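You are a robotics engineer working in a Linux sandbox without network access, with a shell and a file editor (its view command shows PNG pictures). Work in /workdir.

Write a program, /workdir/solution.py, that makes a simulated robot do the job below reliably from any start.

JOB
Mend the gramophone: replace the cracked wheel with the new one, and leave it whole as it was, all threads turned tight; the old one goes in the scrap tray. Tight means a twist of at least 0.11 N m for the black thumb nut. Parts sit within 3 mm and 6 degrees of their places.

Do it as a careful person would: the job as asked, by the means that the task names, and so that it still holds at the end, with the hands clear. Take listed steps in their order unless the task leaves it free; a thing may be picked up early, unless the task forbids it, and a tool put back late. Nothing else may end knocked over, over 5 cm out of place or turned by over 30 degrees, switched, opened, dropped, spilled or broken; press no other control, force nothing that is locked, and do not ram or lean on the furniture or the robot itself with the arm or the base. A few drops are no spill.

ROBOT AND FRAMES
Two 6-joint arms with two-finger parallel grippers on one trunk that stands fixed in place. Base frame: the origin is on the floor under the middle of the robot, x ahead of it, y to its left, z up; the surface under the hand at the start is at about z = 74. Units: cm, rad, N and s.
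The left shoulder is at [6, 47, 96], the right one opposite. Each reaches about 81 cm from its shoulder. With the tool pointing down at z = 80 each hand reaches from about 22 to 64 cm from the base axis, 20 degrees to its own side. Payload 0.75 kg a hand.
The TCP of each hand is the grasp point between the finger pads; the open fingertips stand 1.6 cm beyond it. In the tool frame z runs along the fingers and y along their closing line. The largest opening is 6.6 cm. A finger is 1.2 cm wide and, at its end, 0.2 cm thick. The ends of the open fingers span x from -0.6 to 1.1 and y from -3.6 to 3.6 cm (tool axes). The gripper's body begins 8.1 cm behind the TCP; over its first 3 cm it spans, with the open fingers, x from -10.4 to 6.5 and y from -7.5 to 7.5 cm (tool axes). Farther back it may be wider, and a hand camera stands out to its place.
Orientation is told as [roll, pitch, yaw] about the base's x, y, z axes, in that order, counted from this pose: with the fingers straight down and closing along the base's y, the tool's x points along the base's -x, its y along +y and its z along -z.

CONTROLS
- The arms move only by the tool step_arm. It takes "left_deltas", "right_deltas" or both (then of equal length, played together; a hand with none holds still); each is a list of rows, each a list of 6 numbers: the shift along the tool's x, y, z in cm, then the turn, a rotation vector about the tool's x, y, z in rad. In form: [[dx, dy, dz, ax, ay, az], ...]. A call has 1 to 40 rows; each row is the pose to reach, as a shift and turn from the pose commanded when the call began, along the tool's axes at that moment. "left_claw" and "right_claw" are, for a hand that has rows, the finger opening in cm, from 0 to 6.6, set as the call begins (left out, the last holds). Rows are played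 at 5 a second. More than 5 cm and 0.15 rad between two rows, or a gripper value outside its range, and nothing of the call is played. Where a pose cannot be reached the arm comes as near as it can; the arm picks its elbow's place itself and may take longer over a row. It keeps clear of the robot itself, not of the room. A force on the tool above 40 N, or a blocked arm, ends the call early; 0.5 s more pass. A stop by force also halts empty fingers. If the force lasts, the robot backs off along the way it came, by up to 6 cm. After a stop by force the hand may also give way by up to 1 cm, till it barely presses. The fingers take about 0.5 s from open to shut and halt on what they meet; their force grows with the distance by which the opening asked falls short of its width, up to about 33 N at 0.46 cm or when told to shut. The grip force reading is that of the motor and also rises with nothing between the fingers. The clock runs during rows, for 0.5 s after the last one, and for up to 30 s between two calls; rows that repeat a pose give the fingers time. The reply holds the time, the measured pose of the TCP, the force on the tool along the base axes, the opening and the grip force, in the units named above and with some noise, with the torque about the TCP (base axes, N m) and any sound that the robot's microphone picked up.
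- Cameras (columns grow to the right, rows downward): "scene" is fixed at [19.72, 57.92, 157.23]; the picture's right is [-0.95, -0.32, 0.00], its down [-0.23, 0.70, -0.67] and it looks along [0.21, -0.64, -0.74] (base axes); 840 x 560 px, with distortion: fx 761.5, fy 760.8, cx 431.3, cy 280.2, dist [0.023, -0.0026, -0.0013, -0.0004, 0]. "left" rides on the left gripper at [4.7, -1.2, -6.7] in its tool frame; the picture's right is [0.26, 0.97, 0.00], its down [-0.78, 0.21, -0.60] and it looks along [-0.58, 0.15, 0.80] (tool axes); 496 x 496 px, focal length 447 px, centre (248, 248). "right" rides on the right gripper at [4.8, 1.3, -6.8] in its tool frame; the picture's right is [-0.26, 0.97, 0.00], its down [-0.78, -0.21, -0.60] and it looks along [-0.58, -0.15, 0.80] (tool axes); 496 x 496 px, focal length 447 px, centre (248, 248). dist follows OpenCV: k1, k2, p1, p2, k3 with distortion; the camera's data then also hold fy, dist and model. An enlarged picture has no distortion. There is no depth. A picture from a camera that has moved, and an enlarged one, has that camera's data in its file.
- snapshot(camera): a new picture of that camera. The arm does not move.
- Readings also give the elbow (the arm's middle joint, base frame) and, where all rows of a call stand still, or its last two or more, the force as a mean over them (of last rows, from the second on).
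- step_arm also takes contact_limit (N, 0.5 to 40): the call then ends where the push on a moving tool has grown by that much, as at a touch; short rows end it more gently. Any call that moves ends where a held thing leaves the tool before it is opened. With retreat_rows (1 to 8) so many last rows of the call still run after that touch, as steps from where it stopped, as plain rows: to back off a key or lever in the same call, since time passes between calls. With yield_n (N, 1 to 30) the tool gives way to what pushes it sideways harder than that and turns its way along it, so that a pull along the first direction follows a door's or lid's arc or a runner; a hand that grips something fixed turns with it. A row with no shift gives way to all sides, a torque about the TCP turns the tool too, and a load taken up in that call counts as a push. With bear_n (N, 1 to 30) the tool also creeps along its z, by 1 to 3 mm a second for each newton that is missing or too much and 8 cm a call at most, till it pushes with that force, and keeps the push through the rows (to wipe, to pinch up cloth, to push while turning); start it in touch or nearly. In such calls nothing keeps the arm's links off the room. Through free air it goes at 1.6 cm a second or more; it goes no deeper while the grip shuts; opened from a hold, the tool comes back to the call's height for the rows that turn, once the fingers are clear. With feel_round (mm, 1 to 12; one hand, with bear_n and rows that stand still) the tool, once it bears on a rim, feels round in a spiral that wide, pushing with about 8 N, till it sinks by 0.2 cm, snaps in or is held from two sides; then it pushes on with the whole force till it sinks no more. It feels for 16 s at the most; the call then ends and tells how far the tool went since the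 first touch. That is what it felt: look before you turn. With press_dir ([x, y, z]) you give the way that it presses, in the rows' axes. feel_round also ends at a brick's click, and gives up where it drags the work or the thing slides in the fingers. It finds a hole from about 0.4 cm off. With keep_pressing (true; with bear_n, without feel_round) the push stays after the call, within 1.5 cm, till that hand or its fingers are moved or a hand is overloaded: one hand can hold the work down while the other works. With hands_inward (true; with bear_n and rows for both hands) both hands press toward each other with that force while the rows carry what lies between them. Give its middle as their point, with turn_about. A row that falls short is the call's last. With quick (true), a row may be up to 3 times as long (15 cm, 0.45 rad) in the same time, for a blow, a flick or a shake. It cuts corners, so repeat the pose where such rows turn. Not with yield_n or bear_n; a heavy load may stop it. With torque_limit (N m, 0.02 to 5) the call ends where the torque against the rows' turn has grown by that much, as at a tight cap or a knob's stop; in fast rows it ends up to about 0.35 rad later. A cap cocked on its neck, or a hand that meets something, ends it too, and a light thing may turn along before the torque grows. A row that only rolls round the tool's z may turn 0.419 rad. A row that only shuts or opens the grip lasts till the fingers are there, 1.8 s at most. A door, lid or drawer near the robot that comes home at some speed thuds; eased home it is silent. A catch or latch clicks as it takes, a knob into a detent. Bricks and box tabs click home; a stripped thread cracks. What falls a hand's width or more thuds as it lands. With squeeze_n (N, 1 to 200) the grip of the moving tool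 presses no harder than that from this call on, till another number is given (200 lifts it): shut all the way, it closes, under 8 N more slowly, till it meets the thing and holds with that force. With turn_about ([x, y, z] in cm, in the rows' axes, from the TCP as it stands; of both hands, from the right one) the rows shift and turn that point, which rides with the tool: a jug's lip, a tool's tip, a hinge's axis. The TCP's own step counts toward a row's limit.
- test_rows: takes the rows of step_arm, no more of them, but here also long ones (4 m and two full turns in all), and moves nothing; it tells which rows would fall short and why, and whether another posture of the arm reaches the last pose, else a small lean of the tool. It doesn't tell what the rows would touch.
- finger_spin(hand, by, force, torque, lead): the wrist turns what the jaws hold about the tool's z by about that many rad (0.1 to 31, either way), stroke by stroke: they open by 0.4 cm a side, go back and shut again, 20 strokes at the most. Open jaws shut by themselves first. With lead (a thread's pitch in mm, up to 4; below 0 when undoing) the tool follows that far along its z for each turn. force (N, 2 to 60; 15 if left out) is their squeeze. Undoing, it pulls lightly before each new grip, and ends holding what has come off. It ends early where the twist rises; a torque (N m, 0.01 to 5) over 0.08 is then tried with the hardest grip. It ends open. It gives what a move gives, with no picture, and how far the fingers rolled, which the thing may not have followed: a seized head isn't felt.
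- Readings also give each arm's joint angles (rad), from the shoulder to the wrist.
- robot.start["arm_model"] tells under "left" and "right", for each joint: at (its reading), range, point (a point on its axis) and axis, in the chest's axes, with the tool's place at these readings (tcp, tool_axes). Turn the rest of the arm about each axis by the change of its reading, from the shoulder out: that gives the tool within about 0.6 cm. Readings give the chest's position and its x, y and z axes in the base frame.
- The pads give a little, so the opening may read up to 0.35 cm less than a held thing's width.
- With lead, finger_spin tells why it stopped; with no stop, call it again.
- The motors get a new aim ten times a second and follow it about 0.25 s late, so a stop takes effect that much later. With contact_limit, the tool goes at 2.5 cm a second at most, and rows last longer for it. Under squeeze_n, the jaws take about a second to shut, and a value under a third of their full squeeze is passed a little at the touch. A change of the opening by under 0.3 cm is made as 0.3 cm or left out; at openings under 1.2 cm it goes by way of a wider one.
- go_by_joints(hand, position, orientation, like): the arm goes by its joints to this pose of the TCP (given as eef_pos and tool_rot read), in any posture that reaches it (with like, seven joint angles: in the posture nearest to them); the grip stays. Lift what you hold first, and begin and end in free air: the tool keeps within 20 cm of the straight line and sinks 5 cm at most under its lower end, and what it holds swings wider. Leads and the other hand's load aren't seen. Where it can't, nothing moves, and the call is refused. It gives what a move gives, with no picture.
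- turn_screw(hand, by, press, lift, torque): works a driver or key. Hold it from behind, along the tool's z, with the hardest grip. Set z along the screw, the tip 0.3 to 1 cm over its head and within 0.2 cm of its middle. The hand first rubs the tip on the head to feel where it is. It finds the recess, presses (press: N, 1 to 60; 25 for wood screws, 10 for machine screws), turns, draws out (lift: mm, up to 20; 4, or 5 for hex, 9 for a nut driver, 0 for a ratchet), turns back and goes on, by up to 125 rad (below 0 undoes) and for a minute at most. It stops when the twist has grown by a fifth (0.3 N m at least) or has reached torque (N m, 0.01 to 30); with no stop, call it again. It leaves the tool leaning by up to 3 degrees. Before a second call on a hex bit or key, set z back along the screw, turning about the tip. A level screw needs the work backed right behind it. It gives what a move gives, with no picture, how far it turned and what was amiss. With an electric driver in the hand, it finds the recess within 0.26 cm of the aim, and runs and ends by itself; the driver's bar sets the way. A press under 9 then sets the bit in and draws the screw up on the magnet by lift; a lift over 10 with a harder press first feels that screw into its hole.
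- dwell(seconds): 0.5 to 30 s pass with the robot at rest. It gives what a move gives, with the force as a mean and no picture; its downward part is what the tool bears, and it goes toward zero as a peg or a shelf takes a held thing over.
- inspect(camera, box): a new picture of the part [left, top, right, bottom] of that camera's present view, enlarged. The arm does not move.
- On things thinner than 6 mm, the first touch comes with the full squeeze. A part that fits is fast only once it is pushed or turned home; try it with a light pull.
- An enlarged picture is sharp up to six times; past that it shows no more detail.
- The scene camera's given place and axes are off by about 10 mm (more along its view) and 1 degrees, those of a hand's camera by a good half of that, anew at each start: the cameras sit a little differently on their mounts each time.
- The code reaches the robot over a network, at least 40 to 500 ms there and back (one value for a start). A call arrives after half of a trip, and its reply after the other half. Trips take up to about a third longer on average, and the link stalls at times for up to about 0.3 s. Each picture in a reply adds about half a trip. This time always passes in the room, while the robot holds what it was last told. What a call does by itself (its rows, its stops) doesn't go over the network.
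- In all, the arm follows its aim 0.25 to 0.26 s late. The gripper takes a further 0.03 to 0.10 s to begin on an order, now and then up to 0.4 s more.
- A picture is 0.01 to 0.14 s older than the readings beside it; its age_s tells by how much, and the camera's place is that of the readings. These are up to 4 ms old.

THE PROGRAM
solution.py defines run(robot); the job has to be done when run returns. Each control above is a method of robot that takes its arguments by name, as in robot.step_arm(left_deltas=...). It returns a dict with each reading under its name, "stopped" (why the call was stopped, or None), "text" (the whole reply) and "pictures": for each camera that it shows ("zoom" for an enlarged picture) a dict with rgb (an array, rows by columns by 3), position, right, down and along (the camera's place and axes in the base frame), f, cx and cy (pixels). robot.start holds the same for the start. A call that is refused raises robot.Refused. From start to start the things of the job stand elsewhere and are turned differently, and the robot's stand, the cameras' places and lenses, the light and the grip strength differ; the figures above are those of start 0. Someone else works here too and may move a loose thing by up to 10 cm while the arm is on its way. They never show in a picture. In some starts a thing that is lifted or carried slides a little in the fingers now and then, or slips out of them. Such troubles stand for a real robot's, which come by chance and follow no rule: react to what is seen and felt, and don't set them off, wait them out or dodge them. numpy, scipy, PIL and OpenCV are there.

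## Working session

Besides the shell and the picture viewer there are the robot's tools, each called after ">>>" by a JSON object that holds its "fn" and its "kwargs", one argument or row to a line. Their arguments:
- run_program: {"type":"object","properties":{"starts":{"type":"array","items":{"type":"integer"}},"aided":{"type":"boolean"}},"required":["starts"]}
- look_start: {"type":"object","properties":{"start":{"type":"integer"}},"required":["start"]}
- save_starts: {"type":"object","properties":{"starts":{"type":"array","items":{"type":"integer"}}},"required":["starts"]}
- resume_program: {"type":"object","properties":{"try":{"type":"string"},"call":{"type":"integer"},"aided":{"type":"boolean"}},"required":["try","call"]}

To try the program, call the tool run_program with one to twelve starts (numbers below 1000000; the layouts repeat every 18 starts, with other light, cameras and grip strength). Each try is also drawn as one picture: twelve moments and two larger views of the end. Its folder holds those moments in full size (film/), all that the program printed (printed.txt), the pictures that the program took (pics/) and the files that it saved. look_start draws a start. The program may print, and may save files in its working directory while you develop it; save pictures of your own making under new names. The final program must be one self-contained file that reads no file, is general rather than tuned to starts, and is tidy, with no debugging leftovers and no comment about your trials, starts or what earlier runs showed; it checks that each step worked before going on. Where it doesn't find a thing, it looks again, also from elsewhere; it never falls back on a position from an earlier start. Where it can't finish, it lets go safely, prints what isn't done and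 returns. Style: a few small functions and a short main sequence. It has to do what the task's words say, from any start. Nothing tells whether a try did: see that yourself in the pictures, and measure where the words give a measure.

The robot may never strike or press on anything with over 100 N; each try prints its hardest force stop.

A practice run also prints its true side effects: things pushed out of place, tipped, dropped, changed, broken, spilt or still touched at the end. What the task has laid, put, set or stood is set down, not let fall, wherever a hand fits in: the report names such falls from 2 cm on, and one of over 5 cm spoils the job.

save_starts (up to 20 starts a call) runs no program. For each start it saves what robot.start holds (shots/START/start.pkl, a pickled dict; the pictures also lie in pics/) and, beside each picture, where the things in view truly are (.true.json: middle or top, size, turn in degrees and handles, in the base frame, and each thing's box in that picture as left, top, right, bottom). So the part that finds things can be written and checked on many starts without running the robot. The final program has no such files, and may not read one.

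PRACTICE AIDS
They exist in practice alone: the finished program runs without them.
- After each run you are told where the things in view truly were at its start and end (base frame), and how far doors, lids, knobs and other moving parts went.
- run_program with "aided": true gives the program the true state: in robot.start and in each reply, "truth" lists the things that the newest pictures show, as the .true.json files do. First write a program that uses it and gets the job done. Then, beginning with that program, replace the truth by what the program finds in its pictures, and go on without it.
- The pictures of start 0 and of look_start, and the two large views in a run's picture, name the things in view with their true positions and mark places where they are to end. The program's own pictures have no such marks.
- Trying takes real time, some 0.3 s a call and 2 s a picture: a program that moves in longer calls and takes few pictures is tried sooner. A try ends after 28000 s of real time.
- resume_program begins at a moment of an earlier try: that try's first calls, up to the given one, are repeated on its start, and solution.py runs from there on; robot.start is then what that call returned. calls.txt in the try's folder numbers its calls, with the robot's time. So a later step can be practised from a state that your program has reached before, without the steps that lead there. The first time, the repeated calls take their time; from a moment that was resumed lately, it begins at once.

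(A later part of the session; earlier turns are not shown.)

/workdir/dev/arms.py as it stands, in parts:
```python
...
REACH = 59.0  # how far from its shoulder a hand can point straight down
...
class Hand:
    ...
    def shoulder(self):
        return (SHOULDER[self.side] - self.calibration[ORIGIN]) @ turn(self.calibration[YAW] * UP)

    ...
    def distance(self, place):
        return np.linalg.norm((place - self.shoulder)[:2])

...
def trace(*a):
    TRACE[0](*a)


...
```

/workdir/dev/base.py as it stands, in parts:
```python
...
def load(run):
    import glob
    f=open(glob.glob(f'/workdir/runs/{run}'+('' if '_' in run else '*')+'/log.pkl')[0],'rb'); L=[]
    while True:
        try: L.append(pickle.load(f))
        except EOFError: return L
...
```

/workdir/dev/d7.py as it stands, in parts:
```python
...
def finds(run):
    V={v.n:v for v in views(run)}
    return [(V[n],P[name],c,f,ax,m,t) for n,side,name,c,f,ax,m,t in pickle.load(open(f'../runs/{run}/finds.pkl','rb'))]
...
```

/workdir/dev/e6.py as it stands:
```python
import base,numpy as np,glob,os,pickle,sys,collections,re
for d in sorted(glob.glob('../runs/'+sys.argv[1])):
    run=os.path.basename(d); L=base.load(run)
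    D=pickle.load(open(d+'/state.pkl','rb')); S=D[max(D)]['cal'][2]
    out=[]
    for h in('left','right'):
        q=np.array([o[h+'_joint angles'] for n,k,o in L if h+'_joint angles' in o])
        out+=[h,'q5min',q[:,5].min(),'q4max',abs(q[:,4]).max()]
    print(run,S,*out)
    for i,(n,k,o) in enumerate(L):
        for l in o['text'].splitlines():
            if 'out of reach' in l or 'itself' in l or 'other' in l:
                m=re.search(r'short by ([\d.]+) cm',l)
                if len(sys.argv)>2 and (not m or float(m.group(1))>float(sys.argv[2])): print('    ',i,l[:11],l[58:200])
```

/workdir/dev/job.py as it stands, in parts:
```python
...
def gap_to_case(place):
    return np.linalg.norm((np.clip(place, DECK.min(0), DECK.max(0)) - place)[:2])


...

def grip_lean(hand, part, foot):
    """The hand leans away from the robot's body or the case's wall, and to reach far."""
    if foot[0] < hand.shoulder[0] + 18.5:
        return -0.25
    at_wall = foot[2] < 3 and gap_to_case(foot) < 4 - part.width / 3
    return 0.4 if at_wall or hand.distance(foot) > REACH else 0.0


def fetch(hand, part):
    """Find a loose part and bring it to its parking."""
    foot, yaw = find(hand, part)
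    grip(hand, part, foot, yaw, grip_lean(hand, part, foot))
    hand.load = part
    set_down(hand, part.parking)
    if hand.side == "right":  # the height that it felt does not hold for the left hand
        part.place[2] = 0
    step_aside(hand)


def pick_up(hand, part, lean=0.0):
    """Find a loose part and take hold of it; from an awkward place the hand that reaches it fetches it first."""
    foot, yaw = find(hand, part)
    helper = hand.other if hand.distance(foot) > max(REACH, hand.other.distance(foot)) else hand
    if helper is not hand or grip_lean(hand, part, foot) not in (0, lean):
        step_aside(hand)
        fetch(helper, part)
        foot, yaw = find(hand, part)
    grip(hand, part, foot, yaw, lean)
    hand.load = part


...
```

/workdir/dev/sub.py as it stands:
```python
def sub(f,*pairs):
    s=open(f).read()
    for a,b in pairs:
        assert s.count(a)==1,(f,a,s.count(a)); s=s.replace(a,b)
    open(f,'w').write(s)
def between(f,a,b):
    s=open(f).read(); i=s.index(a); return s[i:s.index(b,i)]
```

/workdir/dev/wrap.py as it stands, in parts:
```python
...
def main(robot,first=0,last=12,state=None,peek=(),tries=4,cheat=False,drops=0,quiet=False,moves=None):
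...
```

View /tmp/m.png

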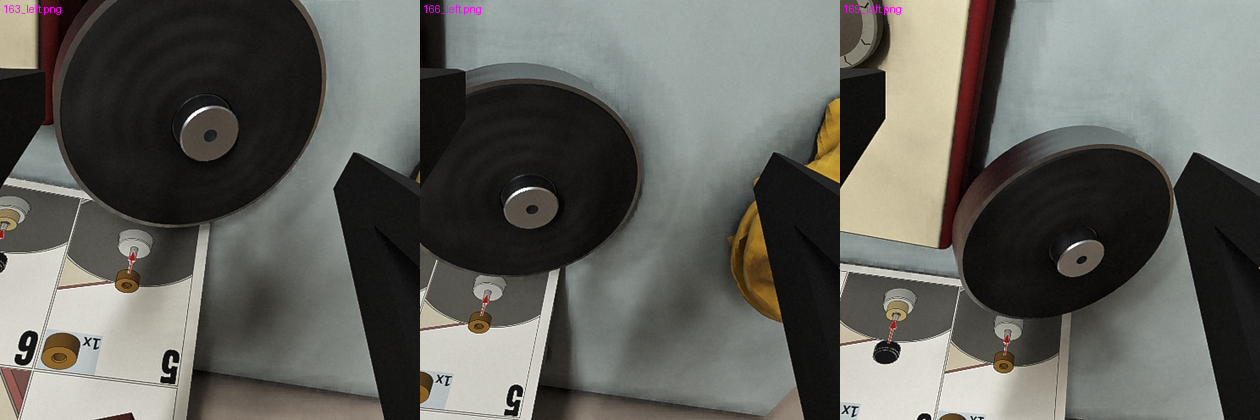

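```bash
cd /workdir/dev; python - <<'E'
from base import *
L=load('044_start1022')
for i,(n,k,o) in enumerate(L):
    if o.get('stopped') and 'torque' not in o['stopped']:
        for j in range(i-4,i+3):
            n,k,o=L[j]; print(j,n,o.get('t'),o.get('left_eef_pos'),o.get('left_force'),o.get('left_width'),o['stopped'])
E
sed -n '/== 12/,$p' ../runs/044_start1022/trace.txt | cut -c1-170 | head -24; echo;  sed -n '/== 12/,$p' ../runs/044_start1023/trace.txt | cut -c1-170 | head -20; grep -h "over thumb" ../runs/044_*/trace.txt | cut -c1-90
```

```text
436 step_arm 783.7 [48.85, 10.76, 88.0] [7.8, -7.3, -1.0] 2.67 None
437 step_arm 784.9 [48.79, 10.79, 88.63] [-4.2, 1.9, -1.1] 2.67 None
438 snapshot None None None None None
439 step_arm 793.6 [48.98, 10.71, 88.17] [-3.4, 1.8, -0.4] 2.67 None
440 step_arm 794.7 [48.98, 10.76, 88.04] [-4.4, 3.3, 0.2] 2.71 stopped in row 3 (left hand): the force on the tool passed its limit at 40 N (the readings are from after the stop); the commanded pose is now the measured one
441 step_arm 795.9 [49.03, 10.73, 87.99] [-7.8, 8.1, 0.9] 2.71 None
442 step_arm 797.0 [49.01, 10.72, 87.97] [-8.5, 7.0, 3.4] 2.71 None
== 12 fit the thumb nut call 414 t 752.0
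417 deck [ 0.03 -0.01 -0.    0.  ] [48.5 10.5 74. ]
417 find thumb nut [ 0.07 -0.23 12.13] err [  9.07 -39.93  12.13] 0 0 0.11
420 find thumb nut [-8.85 40.   -0.17] err [ 0.15  0.3  -0.17] 0 0 0.69
423 find thumb nut [-9.01 39.98 -0.07] err [-0.01  0.28 -0.07] 0 0 0.77
428 take thumb nut est [-0.    0.09  0.  ] F[-0.5  0.3  0.2] Tz-0.04 w2.69  
437 over thumb nut est [-0.13  0.08  1.31] true [-0.1   0.1   1.35] 2 F[-4.2  1.9 -1.1] Tz0.01 w2.67  
439 probe thumb nut est [ 0.09 -0.01  0.86] -0.01 F[-3.4  1.8 -0.4] Tz0.07 w2.67  
440 probe thumb nut est [0.08 0.04 0.73] 0.12 F[-4.4  3.3  0.2] Tz0.02 w2.71 stopped in row 3 (left hand): the force on the tool passed its limit at 40 N (the readings ar
444 stroke thumb nut est [-0.22  0.05  0.52] F[-0.9  0.8 11.7] Tz0.1 w2.69  
445 pull [-0.27  0.07 14.1 ] -0.0 F[-2.6  0.9  9.3] Tz0.03 w2.69  
446 pull [-0.27  0.06 14.1 ] 0.0 F[-1.3  0.4  7.3] Tz0.05 w2.69  
447 pull [-0.27  0.06 14.1 ] 0.0 F[-7.2  5.1  3.9] Tz0.06 w2.69  
448 pull [-0.27  0.05 14.1 ] 0.0 F[-6.7  4.   2.1] Tz0.01 w2.69  
449 pull [-0.28  0.05 14.1 ] -0.0 F[-5.4  3.1 -1.1] Tz0.05 w2.69  
450 pull [-0.28  0.05 14.1 ] 0.0 F[ 1.5 -3.2 -0.7] Tz0.04 w2.69  
451 pull [-0.29  0.05 14.09] -0.01 F[ 2.7 -5.3 -4. ] Tz0.06 w2.69  
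452 pull [-0.29  0.04 14.09] -0.01 F[ 2.2 -3.6 -5.7] Tz0.08 w2.69  
459 stroke thumb nut est [ 0.06 -0.09  0.73] F[ 5.7 -6.   2.1] Tz0.06 w2.69  
464 stroke thumb nut est [ 0.07 -0.08  0.58] F[ 5.6 -6.3  3.4] Tz0.11 w2.65  
467 stroke thumb nut est [-0.03 -0.03  0.51] F[ 2.  -2.   3.5] Tz0.08 w2.62  
470 stroke thumb nut est [-0.09 -0.03  0.15] F[-3.6  0.9  1. ] Tz0.08 w2.62  
478 stroke thumb nut est [-0.15 -0.    0.36] F[ 0.7 -0.9 -0.9] Tz0.09 w2.67  
481 stroke thumb nut est [-0.07 -0.04  0.06] F[ 3.8 -4.   0.1] Tz0.08 w2.69  

== 12 fit the thumb nut call 362 t 763.9
365 deck [ 0.    0.01 -0.    0.  ] [43.5 10.5 74. ]
365 find thumb nut [ 0.28 -0.16 12.34] err [ 12.58 -37.66  12.34] 0 0 0.16
368 find thumb nut [-11.89  37.83  -0.37] err [ 0.41  0.33 -0.37] 0 0 0.86
371 find thumb nut [-11.9   37.94  -0.45] err [ 0.4   0.44 -0.45] 0 0 0.75
375 take thumb nut est [-0.    0.26  0.  ] F[0.7 0.  3. ] Tz0.01 w2.64  
381 over thumb nut est [0.03 0.11 1.11] true [0.1  0.2  1.45] 1 F[ 0.  -0.8  1. ] Tz0.01 w2.64  
383 probe thumb nut est [-0.29 -0.22  0.51] 0.35 F[ 0.7 -2.   5.2] Tz0.0 w2.6  
385 stroke thumb nut est [ 0.96 -0.52  0.4 ] F[-1.8  0.5  0.5] Tz0.04 w2.6  
386 pull [ 0.44 -0.24 14.2 ] -0.0 F[-1.8  0.7 -0.6] Tz0.06 w2.6  
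387 pull [ 0.42 -0.22 14.19] -0.01 F[-1.7  2.  -1.8] Tz0.03 w2.6  
388 pull [ 0.49 -0.22 14.28] 0.08 F[-1.4  0.8 -3. ] Tz0.02 w2.6  
389 pull [ 0.52 -0.27 14.36] 0.16 F[-0.3 -0.1 -3.5] Tz0.06 w2.6  
390 pull [ 0.68 -0.4  14.86] 0.66 F[ 1.8 -2.1 -2.8] Tz0.06 w2.6  
391 Trouble: the thread did not take
397 down thumb nut est [-0.06 -0.03 -0.48] F[-1.4  0.5  7.2] Tz0.02 w2.6  
405 deck [ 0.04  0.03 -0.   -0.  ] [43.5 10.6 74. ]
405 find thumb nut [ 0.3   0.06 12.55] err [ 13.4  -30.64  12.55] 0 0 0.15
408 find thumb nut [-12.84  30.97  -0.38] err [ 0.26  0.27 -0.38] 0 0 0.82
411 find thumb nut [-12.87  30.95  -0.38] err [ 0.23  0.25 -0.38] 0 0 0.73
395 over thumb nut est [-0.03  0.1   1.15] true [-0.3   0.1   1.45] 1 F[-3.4  1.7 -0.3] Tz
437 over thumb nut est [-0.13  0.08  1.31] true [-0.1   0.1   1.35] 2 F[-4.2  1.9 -1.1] Tz
381 over thumb nut est [0.03 0.11 1.11] true [0.1  0.2  1.45] 1 F[ 0.  -0.8  1. ] Tz0.01 w
419 over thumb nut est [-0.09 -0.01  1.2 ] true [-0.1  -0.1   1.35] 0 F[ 2.9 -2.5 -1. ] Tz
417 over thumb nut est [-0.03 -0.06  1.06] true [-0.2  -0.1   1.35] 0 F[ 6.1 -4.9  0.1] Tz
415 over thumb nut est [ 0.05 -0.09  1.1 ] true [-0.3  -0.1   1.05] 0 F[-0.7  0.5  0.2] Tz
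394 over thumb nut est [-0.02 -0.08  1.19] true [-0.1  -0.2   1.25] 1 F[ 1.8 -1.1 -0.3] Tz
438 over thumb nut est [-0.1   0.06  1.19] true [-0.2   0.    1.35] 1 F[ 0.3 -1.   0. ] Tz
382 over thumb nut est [ 0.01 -0.09  1.22] true [0.   0.1  1.05] 1 F[ 4.  -3.6 -0.3] Tz0.0
408 over thumb nut est [-0.05  0.04  1.26] true [-0.2   0.    1.15] 1 F[ 2.5 -2.7 -0.3] Tz
453 over thumb nut est [-0.06  0.09  1.33] true [0.   0.   1.25] 0 F[-4.1  3.1 -1.3] Tz0.0
420 over thumb nut est [-0.03 -0.05  1.23] true [ 0.   -0.1   1.25] 0 F[ 0.8 -1.1 -0.4] Tz
```

```bash
cd /workdir/dev; cat > f4.py <<'E'
import glob,pickle,sys,re,numpy as np
np.set_printoptions(precision=2,suppress=True)
T={};Fa={}
for d in sorted(glob.glob('/workdir/runs/'+sys.argv[1])):
    if '1030' in d: continue
    tr=open(d+'/trace.txt').read().splitlines(); decks={int(l.split()[0]) for l in tr if ' deck ' in l or ' tray [' in l}
    for n,side,name,cal,f,ax,m,t in pickle.load(open(d+'/finds.pkl','rb')):
        if n in decks: continue
        e=f-t; ok=np.linalg.norm(e[:2])<1.2
        (T if ok else Fa).setdefault(name,[]).append((round(m,2),d[-4:],n))
        if not ok and m>.4: print('false',d[-4:],n,side,name,f,e,round(m,2))
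for k in T: print(k,'true',len(T[k]),sorted(T[k])[:3],'\n   false',len(Fa.get(k,[])),[x[0] for x in sorted(Fa.get(k,[]))[-5:]])
E
python f4.py '044_*' | sed 's/np.float64//g'; python e6.py '044_*' 0 | cut -c1-140; grep -h " over " ../runs/044_*/trace.txt | grep -v thumb | sed 's/F\[.*//' | awk '{$1="";print}' | sort | cut -c1-75
```

```text
false 1027 189 right cracked wheel [-9.88 -3.91  0.61] [ 4.52 -7.51  0.61] 0.42
cracked wheel true 55 [((0.49), '1033', 204), ((0.5), '1026', 186), ((0.55), '1033', 207)] 
   false 2 [(0.14), (0.42)]
new wheel true 53 [((0.65), '1036', 275), ((0.67), '1023', 242), ((0.68), '1024', 275)] 
   false 2 [(-0.0), (0.28)]
cap true 22 [((0.69), '1021', 294), ((0.69), '1028', 268), ((0.7), '1036', 303)] 
   false 0 []
platter true 22 [((0.61), '1024', 343), ((0.65), '1022', 357), ((0.71), '1033', 376)] 
   false 0 []
spacer true 25 [((0.8), '1036', 383), ((0.81), '1024', 377), ((0.82), '1033', 405)] 
   false 3 [(-0.0), (0.24), (0.31)]
thumb nut true 25 [((0.34), '1033', 433), ((0.69), '1022', 420), ((0.7), '1033', 436)] 
   false 0 []
044_start1021 [43.5 20.5 74. ] left q5min 0.396 q4max 0.084 right q5min 0.325 q4max 0.412
044_start1022 [48.5 10.5 74. ] left q5min 0.517 q4max 0.096 right q5min 0.251 q4max 0.454
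044_start1023 [43.5 10.5 74. ] left q5min 0.45 q4max 0.084 right q5min 0.321 q4max 0.564
     201 right hand   row 1 (row 1: the arm would meet the robot's body; short by 0.6 cm and 0.017 rad)
     202 right hand   row 1 (row 1: the arm would meet the robot's body; short by 0.9 cm and 0.017 rad)
     203 right hand   row 1 (row 1: the arm would meet the robot's body; short by 0.9 cm and 0.017 rad)
     204 right hand   row 1 (row 1: the arm would meet the robot's body; short by 0.8 cm and 0.017 rad)
     205 right hand   row 1 (row 1: the arm would meet the robot's body; short by 0.8 cm and 0.017 rad)
044_start1024 [48.5 10.5 74. ] left q5min 0.333 q4max 0.044 right q5min 0.255 q4max 0.466
     285 left hand o row 5 (row 5: the arm is stretched; short by 2.9 cm and 0.0 rad)
044_start1025 [48.4 20.6 74. ] left q5min 0.403 q4max 0.115 right q5min 0.297 q4max 0.412
     235 right hand   row 5 (row 5: the arm is stretched; short by 1.0 cm and 0.0 rad)
044_start1026 [43.5 15.5 74. ] left q5min 0.25 q4max 0.072 right q5min 0.274 q4max 0.515
044_start1027 [43.5 10.5 74. ] left q5min 0.379 q4max 0.311 right q5min 0.271 q4max 0.482
044_start1028 [48.5 15.5 74. ] left q5min 0.342 q4max 0.089 right q5min 0.328 q4max 0.457
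044_start1030 [43.5 15.5 74. ] left q5min 0.314 q4max 0.051 right q5min 1.073 q4max 0.087
044_start1031 [43.5 10.5 74. ] left q5min 0.445 q4max 0.075 right q5min 0.257 q4max 0.565
044_start1033 [53.5 15.5 74. ] left q5min 0.585 q4max 0.093 right q5min 0.319 q4max 0.436
     133 left hand o row 1 (row 1: the arm is stretched; short by 1.7 cm and 0.0 rad)
     381 left hand o row 9 (row 9: the arm is stretched; short by 2.1 cm and 0.0 rad)
044_start1036 [48.5 10.5 74. ] left q5min 0.618 q4max 0.051 right q5min 0.3 q4max 0.469
 over cap est [ 0. -0.1 1.07] true [0.13 0. 1.2 ] 1
 over cap est [ 0.02 -0.1 1.16] true [-0.17 -0.1 1.3 ] 1
 over cap est [ 0.07 -0.01 1.32] true [0.03 0. 1.4 ] 1
 over cap est [-0.01 -0.1 1. ] true [ 0.03 -0.1 1.1 ] 0
 over cap est [-0.08 -0.04 1.16] true [-0.07 -0.1 1.2 ] 1
 over cap est [-0.11 -0.01 1.1 ] true [-0.27 0.1 1.3 ] 1
 over cap est [-0.11 0.07 1.13] true [-0.07 0.1 1.3 ] 1
 over cap est [-0.11 0.09 1.14] true [-0.47 -0. 1.3 ] 0
 over cap est [-0.12 -0.09 1.14] true [-0.17 -0. 1.3 ] 1
 over cap est [0.03 0. 1.19] true [-0.07 0.2 1.2 ] 0
 over cap est [0.04 0.01 1.15] true [0.03 0. 1.2 ] 1
 over new wheel est [ 0.01 -0.05 2.13] true [ 0.03 -0.2 2. ] 1
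 over new wheel est [ 0.02 -0.04 2.18] true [0.03 0. 2. ] 0
 over new wheel est [ 0.14 -0.04 2.21] true [ 0.33 -0.1 2. ] 1
 over new wheel est [-0.01 0.01 2.04] true [-0.37 -0. 2. ] 1
 over new wheel est [-0.03 -0. 2.24] true [-0.07 0.1 2. ] 1
 over new wheel est [-0.03 0.05 2.14] true [-0.07 0.1 2. ] 0
 over new wheel est [-0.06 0.09 2.2 ] true [ 0.03 -0.1 2. ] 1
 over new wheel est [0. 0.05 2.12] true [0.03 0. 2.1 ] 0
 over new wheel est [0.04 0.07 2.06] true [ 0.13 -0.1 1.9 ] 1
 over new wheel est [0.07 0.05 2.28] true [0.13 0.1 2.1 ] 2
 over new wheel est [0.1 0.04 2.08] true [ 0.03 -0. 1.9 ] 1
 over platter est [-0.01 0.08 4.43] true [ 0. -0.2 4.5] 1
 over platter est [-0.03 -0.03 4.48] true [-0.1 0. 4.5] 0
 over platter est [-0.05 0.03 4.31] true [0. 0.1 4.2] 1
 over platter est [-0.06 -0.11 4.45] true [-0.2 0. 4.7] 0
 over platter est [-0.07 -0. 4.3 ] true [0. 0. 4.2] 0
 over platter est [-0.1 0.11 4.3 ] true [-0.1 0.1 3.9] 1
 over platter est [-0.13 -0.06 4.38] true [-0.1 0.1 4.3] 1
 over platter est [0.01 0.11 4.28] true [0. 0.1 4.3] 1
 over platter est [0.06 0.02 4.33] true [-0.1 0. 4.3] 0
 over platter est [0.06 0.04 4.35] true [0.1 0.1 4.3] 1
 over platter est [0.09 0.04 4.36] true [0.1 0. 4.4] 1
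 over spacer est [ 0. -0.04 2.54] true [0.2 0. 2.3] 0
 over spacer est [ 0.07 -0.01 2.45] true [0.1 0. 2.2] 1
 over spacer est [ 0.1 -0.1 2.37] true [ 0.2 -0.1 2.2] 1
 over spacer est [-0.01 0.03 2.47] true [-0.1 0. 2.4] 0
 over spacer est [-0.02 0.04 2.28] true [0. 0. 2.3] 0
 over spacer est [-0.06 0.03 2.38] true [ 0. -0.2 2.3] 1
 over spacer est [-0.08 0.14 2.4 ] true [0.3 0.2 2.1] 2
 over spacer est [-0.09 0.03 2.3 ] true [-0.1 0.2 2.1] 0
 over spacer est [-0.1 0.05 2.24] true [-0.3 0.1 2.1] 1
 over spacer est [0.02 0.01 2.43] true [0. 0. 2.4] 0
 over spacer est [0.07 0.1 2.44] true [0.2 0. 2.3] 1
```

```bash
cd /workdir/dev; grep MOVED ../runs/044_start1023/trace.txt | grep crack; python - <<'E'
from sub import *
sub('job.py',(between('job.py','def grip_lean','def fetch'),'''def grip_lean(hand, part, foot, wanted=0.0):
    """The wanted lean, unless the hand has to lean away from the robot's body or the case's wall, or to reach far."""
    if foot[0] < hand.shoulder[0] + 18.5 + 6 * wanted:
        return -0.25
    at_wall = foot[2] < 3 and gap_to_case(foot) < 4 - part.width / 3
    return 0.4 if at_wall or hand.distance(foot) > REACH else wanted


'''),('grip_lean(hand, part, foot) not in (0, lean)','grip_lean(hand, part, foot, lean) != lean'))
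E
cat > ../solution.py <<'E'
import sys; sys.path.insert(0,'/workdir/dev')
import wrap
def run(robot):
    S=[t['centre'] for t in robot.start['truth'] if 'portable' in t['name']][0]
    if S[0]>50: m={'new wheel':(-3,-7),'cracked wheel':(0,10),'cap':(1.3,-10),'spacer':(-8,-5),'thumb nut':(-3,9.5),'platter':(0,2)}
    elif S[1]<10: m={'new wheel':(-4.5,3),'cracked wheel':(-4.3,-3),'cap':(-6.3,-6),'spacer':(-7.3,0),'thumb nut':(-7.3,5),'platter':(-5,0)}
    else: m={'new wheel':(-1,-6),'cracked wheel':(-3,1),'cap':(-3,8),'spacer':(2,-9.5),'thumb nut':(-6.5,-3),'platter':(4,1)}
    wrap.main(robot,peek=('over',),moves=m)
E
```

```text
186 MOVED cracked wheel [-2.17 -6.62  0.  ] to [-17.31 -12.61   0.  ]
```

>>> {"fn": "run_program", "kwargs": {
  "starts": [1035,1039,1051],
  "aided": true
}}

```text
start 1035: the program ran to its end; ended at 1251 s after 632 calls; force stops 0; side effects: none; picture: runs/045_start1035/film.png
truly, at the start (base frame, cm): new wheel middle [31.2, -22.3, 75.4], turned 111.0 degrees; gramophone platter middle [43.5, 10.5, 82.6], turned -90.0 degrees; brass spacer middle [43.5, 10.5, 85.2], turned -90.0 degrees; black thumb nut middle [43.5, 10.5, 86.7], turned -90.0 degrees; scrap tray inside top [49.2, -16.8, 74.4], turned -100.0 degrees; red portable gramophone middle [43.5, 8.0, 80.4], turned -90.0 degrees; spares board middle [34.9, -22.3, 74.4], turned -79.0 degrees; scrap tray middle [49.2, -16.8, 75.5], turned -100.0 degrees; gramophone leaflet middle [67.4, 6.2, 87.3], turned -89.0 degrees
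truly, at the end (base frame, cm): gramophone platter middle [43.5, 10.6, 82.6], turned -89.0 degrees; brass spacer middle [43.5, 10.6, 85.2], turned -91.0 degrees; black thumb nut middle [43.5, 10.5, 86.7], turned -91.0 degrees; cracked wheel middle [49.2, -16.8, 74.9], turned -38.0 degrees; scrap tray inside top [49.3, -16.7, 74.4], turned -100.0 degrees; spares board middle [34.9, -22.3, 74.4], turned -79.0 degrees; red portable gramophone middle [43.5, 8.0, 80.4], turned -90.0 degrees; scrap tray middle [49.3, -16.7, 75.5], turned -100.0 degrees; gramophone leaflet middle [67.4, 6.2, 87.3], turned -89.0 degrees; small yellow t-shirt middle [51.0, 54.2, 77.0], its own corners (two of the hem, then the upper outer ends) [[45.6, 52.6, 74.1], [46.8, 58.8, 74.1], [49.2, 63.8, 74.1], [55.5, 52.4, 74.1]], the middle of its top edge [49.8, 59.3, 77.3], 21% lying open; props drawer middle [41.6, -66.0, 67.2], slid to 0.0 (shut 0.0, open 32.8); red top cross middle [63.9, 20.5, 138.9], turned -90.0 degrees
truly, parts that move: props drawer slides from 0 (shut) to 328 (open) mm: 0 at the start, 0 to 0 on the way, 0 at the end
393 Trouble: the cap does not snap home
415 Trouble: the fingers missed the cap
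627 The thumb nut is tight: the wrist reads 0.51 N m.
end 632 1250.3

start 1039: the program ran to its end; ended at 1053 s after 515 calls; force stops 0; side effects: none; picture: runs/045_start1039/film.png
truly, at the start (base frame, cm): new wheel middle [33.3, -8.3, 75.4], turned -21.0 degrees; gramophone platter middle [43.5, 20.5, 82.6], turned -90.0 degrees; brass spacer middle [43.5, 20.5, 85.2], turned -90.0 degrees; black thumb nut middle [43.5, 20.5, 86.7], turned -90.0 degrees; scrap tray inside top [50.7, -4.8, 74.4], turned -81.0 degrees; spares board middle [37.2, -10.3, 74.4], turned -85.0 degrees; red portable gramophone middle [43.5, 18.0, 80.4], turned -90.0 degrees; scrap tray middle [50.7, -4.8, 75.5], turned -81.0 degrees; gramophone leaflet middle [71.1, 23.5, 87.3], turned -88.0 degrees
truly, at the end (base frame, cm): gramophone platter middle [43.5, 20.5, 82.6], turned -89.0 degrees; brass spacer middle [43.5, 20.5, 85.2], turned 0.0 degrees; black thumb nut middle [43.5, 20.5, 86.7], turned -113.0 degrees; cracked wheel middle [50.9, -4.7, 74.9], turned -38.0 degrees; scrap tray inside top [50.8, -4.7, 74.4], turned -81.0 degrees; spares board middle [37.3, -10.3, 74.4], turned -85.0 degrees; red portable gramophone middle [43.5, 18.0, 80.4], turned -90.0 degrees; gramophone leaflet middle [71.1, 23.5, 87.3], turned -88.0 degrees; scrap tray middle [50.8, -4.7, 75.5], turned -81.0 degrees; props drawer middle [41.6, -56.0, 67.2], slid to 0.0 (shut 0.0, open 32.8)
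truly, parts that move: props drawer slides from 0 (shut) to 328 (open) mm: 0 at the start, 0 to 0 on the way, 0 at the end
442 Trouble: the thread did not take
510 The thumb nut is tight: the wrist reads 0.53 N m.
end 515 1052.4

start 1051: the program ran to its end; ended at 998 s after 533 calls; force stops 1, the hardest at 41 N; side effects: none; picture: runs/045_start1051/film.png
truly, at the start (base frame, cm): new wheel middle [43.4, -14.4, 75.4], turned -108.0 degrees; gramophone platter middle [53.5, 15.5, 82.6], turned -90.0 degrees; brass spacer middle [53.5, 15.5, 85.2], turned -90.0 degrees; black thumb nut middle [53.5, 15.5, 86.7], turned -90.0 degrees; scrap tray inside top [58.0, -13.4, 74.4], turned -88.0 degrees; red portable gramophone middle [53.5, 13.0, 80.4], turned -90.0 degrees; spares board middle [44.1, -10.1, 74.4], turned -73.0 degrees; scrap tray middle [58.0, -13.4, 75.5], turned -88.0 degrees
truly, at the end (base frame, cm): gramophone platter middle [53.5, 15.6, 82.6], turned -90.0 degrees; brass spacer middle [53.5, 15.6, 85.2], turned -94.0 degrees; black thumb nut middle [53.5, 15.6, 86.7], turned -94.0 degrees; cracked wheel middle [58.2, -13.5, 74.9], turned -37.0 degrees; scrap tray inside top [58.0, -13.4, 74.4], turned -88.0 degrees; red portable gramophone middle [53.5, 13.1, 80.4], turned -90.0 degrees; spares board middle [44.1, -10.1, 74.4], turned -73.0 degrees; scrap tray middle [58.0, -13.4, 75.5], turned -88.0 degrees; gramophone leaflet middle [79.2, 18.6, 87.3], turned -98.0 degrees; props drawer middle [51.6, -61.0, 67.2], slid to 0.0 (shut 0.0, open 32.8)
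truly, parts that move: props drawer slides from 0 (shut) to 328 (open) mm: 0 at the start, 0 to 0 on the way, 0 at the end
528 The thumb nut is tight: the wrist reads 0.41 N m.
end 533 997.5
```

```bash
cd /workdir/dev; python f4.py '045_*' | sed 's/np.float64//g'; python e6.py '045_*' 0 | cut -c1-140; for d in ../runs/045_*; do echo $d; grep -E "MOVED| take | over |Trouble" $d/trace.txt | sed 's/F\[.*Tz//' | tail -n +9 | cut -c1-100; done
```

```text
cracked wheel true 18 [((0.62), '1051', 210), ((0.64), '1035', 206), ((0.65), '1039', 203)] 
   false 2 [(0.23), (0.28)]
new wheel true 20 [((0.77), '1051', 280), ((0.79), '1039', 272), ((0.84), '1051', 283)] 
   false 0 []
cap true 18 [((0.48), '1035', 326), ((0.48), '1051', 337), ((0.52), '1035', 429)] 
   false 0 []
platter true 6 [((0.64), '1035', 466), ((0.72), '1051', 408), ((0.76), '1035', 469)] 
   false 0 []
spacer true 10 [((0.56), '1035', 496), ((0.8), '1039', 369), ((0.84), '1035', 504)] 
   false 2 [(0.0), (0.27)]
thumb nut true 17 [((0.38), '1039', 390), ((0.75), '1039', 423), ((0.75), '1039', 461)] 
   false 0 []
045_start1035 [43.5 10.5 74. ] left q5min 0.267 q4max 0.253 right q5min 0.243 q4max 0.517
     91 left hand o row 4 (row 4: the arm would meet the robot's body; short by 0.5 cm and 0.0 rad)
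     92 left hand o row 1 (row 1: the arm would meet the robot's body; short by 0.5 cm and 0.017 rad)
     93 left hand o row 1 (row 1: the arm would meet the robot's body; short by 0.5 cm and 0.017 rad)
     94 left hand o row 1 (row 1: the arm would meet the robot's body; short by 0.5 cm and 0.017 rad)
     95 left hand o row 1 (row 1: the arm would meet the robot's body; short by 0.5 cm and 0.017 rad)
     112 left hand o row 3 (row 3: the arm would meet the robot's body; short by 0.6 cm and 0.0 rad)
     113 left hand o row 1 (row 1: the arm would meet the robot's body; short by 0.5 cm and 0.017 rad)
     114 left hand o row 1 (row 1: the arm would meet the robot's body; short by 0.6 cm and 0.017 rad)
     115 left hand o row 1 (row 1: the arm would meet the robot's body; short by 0.6 cm and 0.017 rad)
     116 left hand o row 1 (row 1: the arm would meet the robot's body; short by 0.5 cm and 0.017 rad)
     166 left hand o row 4 (row 4: the arm would meet the robot's body; short by 0.6 cm and 0.0 rad)
     259 right hand   row 3 (row 3: the arm would meet the robot's body; short by 0.4 cm and 0.0 rad)
     548 left hand o row 5 (row 5: the arm would meet the robot's body; short by 1.3 cm and 0.0 rad)
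     556 left hand o row 4 (row 4: the arm would meet the robot's body; short by 1.5 cm and 0.0 rad)
045_start1039 [43.5 20.5 74. ] left q5min 0.278 q4max 0.096 right q5min 0.325 q4max 0.426
     394 left hand o row 4 (row 4: the arm would meet the robot's body; short by 0.8 cm and 0.0 rad)
     402 left hand o row 4 (row 4: the arm would meet the robot's body; short by 1.8 cm and 0.0 rad)
045_start1051 [53.5 15.5 74. ] left q5min 0.202 q4max 0.96 right q5min 0.333 q4max 0.428
     128 left hand o row 1 (row 1: the arm is stretched; short by 1.6 cm and 0.0 rad)
     416 left hand o row 9 (row 9: the arm is stretched; short by 0.3 cm and 0.0 rad)
../runs/045_start1035
== 4 take the cap off call 136 t 263.6
145 take cap est [-0.15 -0.12  0.  ] 0.04 w1.37  
168 MOVED cap [-6.3 -6.   0. ] to [-19.83  11.97   0.  ]
== 5 take the cracked wheel off call 168 t 325.6
179 take cracked wheel est [-0.18 -0.14 -0.  ] 0.01 w4.97  
187 MOVED cracked wheel [-4.3 -3.   0. ] to [-19.51  -8.84   0.  ]
211 take cracked wheel est [-0.    0.06 -0.  ] -0.08 w4.97  
233 take cracked wheel est [-0.    0.06 -0.  ] -0.03 w4.97  
254 take new wheel est [0.   0.08 0.  ] -0.02 w4.97  
261 MOVED new wheel [-4.5  3.   0. ] to [-19.71  -2.84   0.  ]
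285 take new wheel est [0.   0.12 0.  ] 0.04 w4.97  
306 take new wheel est [0.   0.02 0.  ] -0.03 w4.97  
311 over new wheel est [-0.14  0.04  2.11] true [0.03 0.2  1.9 ] 1 0.04 w4.97  
341 take cap est [-0.   -0.07  0.  ] -0.04 w1.37  
360 take cap est [-0.   -0.11  0.  ] 0.06 w1.37  
365 over cap est [ 0.06 -0.04  1.17] true [0.23 0.1  1.3 ] 0 -0.02 w1.37  
389 take cap est [-0.2  -0.15 -0.  ] 0.01 w1.37  
393 Trouble: the cap does not snap home
415 take cap est [-0.    0.03 -0.  ] -0.01 w0.0  
415 Trouble: the fingers missed the cap
433 take cap est [0.09 0.11 0.  ] 0.07 w1.37  
440 over cap est [-0.06  0.06  1.13] true [0.13 0.2  1.2 ] 0 0.04 w1.37  
473 take platter est [-0.   -0.09  0.  ] 0.04 w3.56  
478 over platter est [0.07 0.07 4.38] true [0.1 0.2 4.4] 0 -0.02 w3.56  
510 take spacer est [ 0.   -0.03 -0.  ] -0.06 w2.27  
529 take spacer est [-0.    0.08  0.  ] -0.01 w2.27  
533 over spacer est [-0.06  0.03  2.44] true [0.2 0.1 2.3] 1 -0.03 w2.27  
563 take thumb nut est [-0.    0.06  0.  ] -0.06 w2.7  
581 take thumb nut est [ 0.    0.04 -0.  ] 0.08 w2.66  
587 over thumb nut est [ 0.01 -0.09  1.29] true [0.   0.   1.45] 1 0.03 w2.66  
../runs/045_start1039
== 4 take the cap off call 128 t 255.5
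137 take cap est [0.02 0.02 0.  ] -0.03 w1.39  
164 MOVED cap [-3.  8.  0.] to [-16.52  25.99   0.  ]
== 5 take the cracked wheel off call 164 t 323.2
175 take cracked wheel est [ 0.04  0.03 -0.  ] 0.0 w4.97  
184 MOVED cracked wheel [-3.  1.  0.] to [-18.16 -14.48   0.  ]
211 take cracked wheel est [0.   0.11 0.  ] 0.0 w4.97  
234 take cracked wheel est [ 0.   -0.24  0.  ] -0.03 w4.97  
256 take new wheel est [ 0.   -0.03 -0.  ] 0.0 w4.93  
264 MOVED new wheel [-1. -6.  0.] to [-16.16 -21.48   0.  ]
279 take new wheel est [ 0.    0.02 -0.  ] 0.03 w4.93  
285 over new wheel est [-0.13  0.02  2.06] true [-0.07 -0.1   1.8 ] 1 -0.02 w4.93  
308 take cap est [0.02 0.07 0.  ] -0.01 w1.34  
312 over cap est [0.05 0.1  1.19] true [ 0.03 -0.    1.3 ] 0 -0.01 w1.34  
343 take platter est [-0.   -0.08  0.  ] 0.03 w3.54  
348 over platter est [ 0.1  -0.06  4.34] true [ 0.2 -0.1  4.3] 1 -0.01 w3.54  
372 take spacer est [0.1 0.  0. ] 0.01 w2.2  
376 over spacer est [-0.09 -0.04  2.46] true [ 0.1 -0.1  2.2] 0 0.03 w2.2  
408 take thumb nut est [-0.    0.39  0.  ] 0.0 w2.71  
427 take thumb nut est [-0.    0.29  0.  ] 0.0 w2.68  
433 over thumb nut est [-0.03 -0.08  1.19] true [ 0.1  -0.1   1.45] 0 0.03 w2.68  
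442 Trouble: the thread did not take
466 take thumb nut est [-0.    0.05  0.  ] -0.03 w2.68  
472 over thumb nut est [0.02 0.12 1.05] true [-0.2   0.1   1.25] 1 0.0 w2.68  
../runs/045_start1051
== 4 take the cap off call 134 t 242.1
145 take cap est [0.03 0.02 0.  ] 0.05 w1.41  
174 MOVED cap [  1.3 -10.    0. ] to [-12.22   7.93   0.  ]
== 5 take the cracked wheel off call 174 t 309.2
185 take cracked wheel est [ 0.  0. -0.] -0.06 w4.98  
193 MOVED cracked wheel [ 0. 10.  0.] to [-15.2   -4.66   0.  ]
223 take cracked wheel est [-0.  -0.1  0. ] 0.03 w4.98  
242 take cracked wheel est [-0.   -0.03  0.  ] 0.07 w4.98  
265 take new wheel est [0.   0.08 0.  ] 0.01 w4.94  
272 MOVED new wheel [-3. -7.  0.] to [-18.2  -21.66   0.  ]
294 take new wheel est [-0.    0.05  0.  ] -0.02 w4.9  
318 take new wheel est [-0.   -0.02  0.  ] -0.02 w4.9  
322 over new wheel est [ 0.04 -0.04  2.12] true [ 0.03 -0.1   1.9 ] 1 0.02 w4.9  
356 take cap est [ 0.   -0.16  0.  ] 0.0 w1.41  
375 take cap est [ 0.   -0.08  0.  ] 0.07 w1.37  
381 over cap est [-0.14 -0.05  1.13] true [-0.17  0.1   1.3 ] 1 -0.04 w1.37  
414 take platter est [ 0.   -0.05  0.  ] -0.04 w3.53  
421 over platter est [ 0.06 -0.07  4.29] true [ 0.1 -0.2  4.3] 1 -0.04 w3.53  
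450 take spacer est [0.   0.08 0.  ] 0.01 w2.28  
454 over spacer est [-0.05 -0.1   2.44] true [ 0.1 -0.2  2.1] 0 0.01 w2.28  
479 take thumb nut est [ 0.    0.01 -0.  ] -0.03 w2.7  
483 over thumb nut est [-0.07 -0.05  1.12] true [-0.3  -0.1   1.35] 1 0.06 w2.7  
```

```bash
cd /workdir/dev; sed -n '/^365 over/,/^393/p;/^440 over/,/== 10/p' ../runs/045_start1035/trace.txt | cut -c1-130; python - <<'E'
from base import *
L=load('045_start1051')
for i,(n,k,o) in enumerate(L):
    if o.get('stopped') and 'torque' not in o['stopped']:
        for j in range(i-4,i+3):
            n,k,o=L[j]; print(j,n,o.get('t'),o.get('left_eef_pos'),o.get('left_force'),o.get('left_width'),o.get('right_force'),(o['stopped'] or '')[:80])
E
echo; for d in ../runs/0{37,41,44,45}_*; do grep -E " press cap| probe cap" $d/trace.txt | tail -1 | cut -c1-110; done
```

```text
365 over cap est [ 0.06 -0.04  1.17] true [0.23 0.1  1.3 ] 0 F[-1.2  1.7  0.9] Tz-0.02 w1.37  
367 probe cap est [-0.16 -0.15  0.03] 0.82 F[ 0.2 -0.8  0.6] Tz-0.05 w1.37  
378 press cap est [0.13 0.01 0.21] F[-0.8  1.4 11.3] Tz0.03 w0.0  
379 press cap est [0.18 0.1  0.12] F[ 1.4  0.  14.9] Tz-0.02 w0.0  
380 press cap est [0.18 0.11 0.11] F[ 0.3 -0.6 18.4] Tz0.0 w0.0  
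381 press cap est [0.17 0.09 0.11] F[-0.5  1.1 21.2] Tz-0.03 w0.0  
382 press cap est [0.17 0.1  0.1 ] F[-0.2  1.  27. ] Tz0.0 w0.0  
383 press cap est [0.17 0.08 0.1 ] F[ 0.4  0.6 31.1] Tz0.0 w0.0  
389 take cap est [-0.2  -0.15 -0.  ] F[ 2.9 -1.9  0.1] Tz0.01 w1.37  
390 pull [-3.81  3.51  9.13] 0.1 F[-0.7 -0.3 -0.7] Tz0.01 w1.37  
391 pull [-3.75  3.51  9.15] 0.12 F[ 2.5 -1.8 -1.7] Tz-0.04 w1.37  
392 pull [-3.74  3.49  9.28] 0.26 F[ 1.2 -1.8 -2.9] Tz0.01 w1.37  
393 pull [-3.56  3.24 10.1 ] 1.07 F[ 1.9 -2.2 -2.2] Tz0.02 w1.37  
440 over cap est [-0.06  0.06  1.13] true [0.13 0.2  1.2 ] 0 F[ 0.7  0.3 -3. ] Tz0.04 w1.37  
442 probe cap est [ 0.04 -0.21  0.64] 0.21 F[-0.3 -1.4 -0.1] Tz0.03 w1.37  
443 probe cap est [-0.06 -0.24  0.16] 0.69 F[-1.5 -1.7  0.2] Tz0.03 w1.37  
451 press cap est [ 0.08 -0.04  0.22] F[0.3 0.4 8.9] Tz0.05 w0.0  
452 press cap est [ 0.12 -0.03  0.18] F[ 2.3  0.3 15.1] Tz0.06 w0.0  
453 press cap est [0.13 0.01 0.13] F[-0.3  0.6 15.7] Tz0.03 w0.0  
454 press cap est [0.11 0.02 0.1 ] F[-2.8  2.  19.9] Tz0.01 w0.0  ['heard: snap']
460 deck [-0.   -0.05 -0.   -0.  ] [43.5 10.5 74. ]
460 find cap [-3.8   3.84  7.28] err [ 0.   -0.06 -0.02] 0 0 0.87
== 10 fit the platter call 460 t 854.7
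167 step_arm 297.1 [50.98, 19.02, 90.15] [4.4, -2.6, -0.5] 1.41 [-0.3, -0.7, 0.9] 
168 step_arm 299.7 [42.14, 23.83, 90.99] [3.3, -2.0, 0.1] 1.41 [-1.1, -0.3, 0.4] 
169 step_arm 301.7 [41.4, 23.77, 77.85] [-4.6, -0.1, 6.7] 1.41 [-0.7, 0.0, 1.3] 
170 step_arm 302.9 [41.22, 23.62, 77.41] [-10.7, 1.7, 15.7] 1.41 [-0.7, -0.7, -0.1] 
171 step_arm 304.8 [40.61, 23.29, 76.09] [-0.7, 0.3, -1.3] 1.41 [-1.3, -1.0, 0.2] stopped in row 7 (left hand): the force on the tool passed its limit at 41 N (th
172 step_arm 306.2 [40.54, 23.17, 75.83] [-4.4, 1.3, 10.7] 1.41 [-0.6, 0.0, -0.7] 
173 step_arm 307.6 [40.54, 23.02, 75.84] [-2.3, 0.3, 3.3] 2.51 [-0.7, 0.1, -0.8] 

313 press cap est [ 0.   -0.    0.14] F[-2.1  0.9 19.5] Tz0.0 w0.0  ['heard: snap']
302 press cap est [-0.06  0.02  0.01] F[-1.6  1.1 18.4] Tz-0.01 w0.0  ['heard: snap']
285 press cap est [-0.   -0.06  0.06] F[-1.4  2.6 19.5] Tz0.06 w0.0  ['heard: snap']
310 press cap est [ 0.29 -0.13  0.16] F[-2.2  2.6 17.3] Tz0.02 w0.0  ['heard: snap']
314 press cap est [0.18 0.01 0.12] F[-1.9  1.1 15.8] Tz-0.04 w0.0  ['heard: snap']
310 press cap est [ 0.12 -0.11  0.08] F[-2.6  2.3 14.4] Tz-0.03 w0.0  ['heard: snap']
291 press cap est [ 0.14 -0.11  0.08] F[-2.2  3.  23.4] Tz-0.01 w0.0  ['heard: snap']
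309 press cap est [-0.02  0.05  0.07] F[-1.1  1.1 12.7] Tz-0.02 w0.0  ['heard: snap']
300 press cap est [ 0.07 -0.07  0.17] F[-0.6  0.9 15.7] Tz0.02 w0.0  ['heard: snap']
285 press cap est [ 0.03 -0.01  0.11] F[-1.7  1.1 21.4] Tz-0.06 w0.0  ['heard: snap']
299 press cap est [-0.1   0.07  0.03] F[-0.9  0.4 13.6] Tz0.0 w0.0  ['heard: snap']
300 press cap est [0.08 0.04 0.12] F[-2.3  2.4 18.3] Tz0.05 w0.0  ['heard: snap']
291 press cap est [0.   0.01 0.05] F[-0.4  1.5 20.4] Tz0.05 w0.0  ['heard: snap']
288 press cap est [-0.11  0.15  0.01] F[-2.2  1.1 18.1] Tz0.01 w0.0  ['heard: snap']
315 press cap est [-0.05  0.08  0.05] F[-0.5  0.6 21.6] Tz0.03 w0.0  ['heard: snap']
345 press cap est [ 0.13 -0.03  0.1 ] F[-2.2  0.9 16.3] Tz0.08 w0.0  ['heard: snap']
300 press cap est [0.05 0.1  0.07] F[-1.2  2.7 18.2] Tz0.0 w0.0  ['heard: snap']
331 press cap est [ 0.04 -0.03  0.09] F[ 0.8  0.9 15.2] Tz0.04 w0.0  ['heard: snap']
327 press cap est [-0.03 -0.04  0.12] F[-1.6  1.7 15.9] Tz0.01 w0.0  ['heard: snap']
309 press cap est [ 0.01 -0.03  0.12] F[-1.4 -0.1 18.1] Tz0.01 w0.0  ['heard: snap']
350 press cap est [ 0.01 -0.03  0.12] F[-1.8  1.1 16.9] Tz0.02 w0.0  ['heard: snap']
294 press cap est [0.18 0.11 0.07] F[-1.4  1.8 14.9] Tz0.03 w0.0  ['heard: snap']
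292 press cap est [0.11 0.06 0.01] F[-0.9 -0.7 22.7] Tz0.08 w0.0  ['heard: snap']
361 press cap est [0.08 0.07 0.1 ] F[-0.8  0.9 18.2] Tz0.04 w0.0  ['heard: snap']
335 press cap est [ 0.19 -0.09  0.04] F[ 1.   0.3 19.3] Tz0.04 w0.0  ['heard: snap']
454 press cap est [0.11 0.02 0.1 ] F[-2.8  2.  19.9] Tz0.01 w0.0  ['heard: snap']
323 press cap est [0.02 0.01 0.11] F[ 0.2  0.6 19.4] Tz0.07 w0.0  ['heard: snap']
393 press cap est [-0.02 -0.01  0.08] F[-3.   1.2 14.3] Tz0.04 w0.0  ['heard: snap']
```

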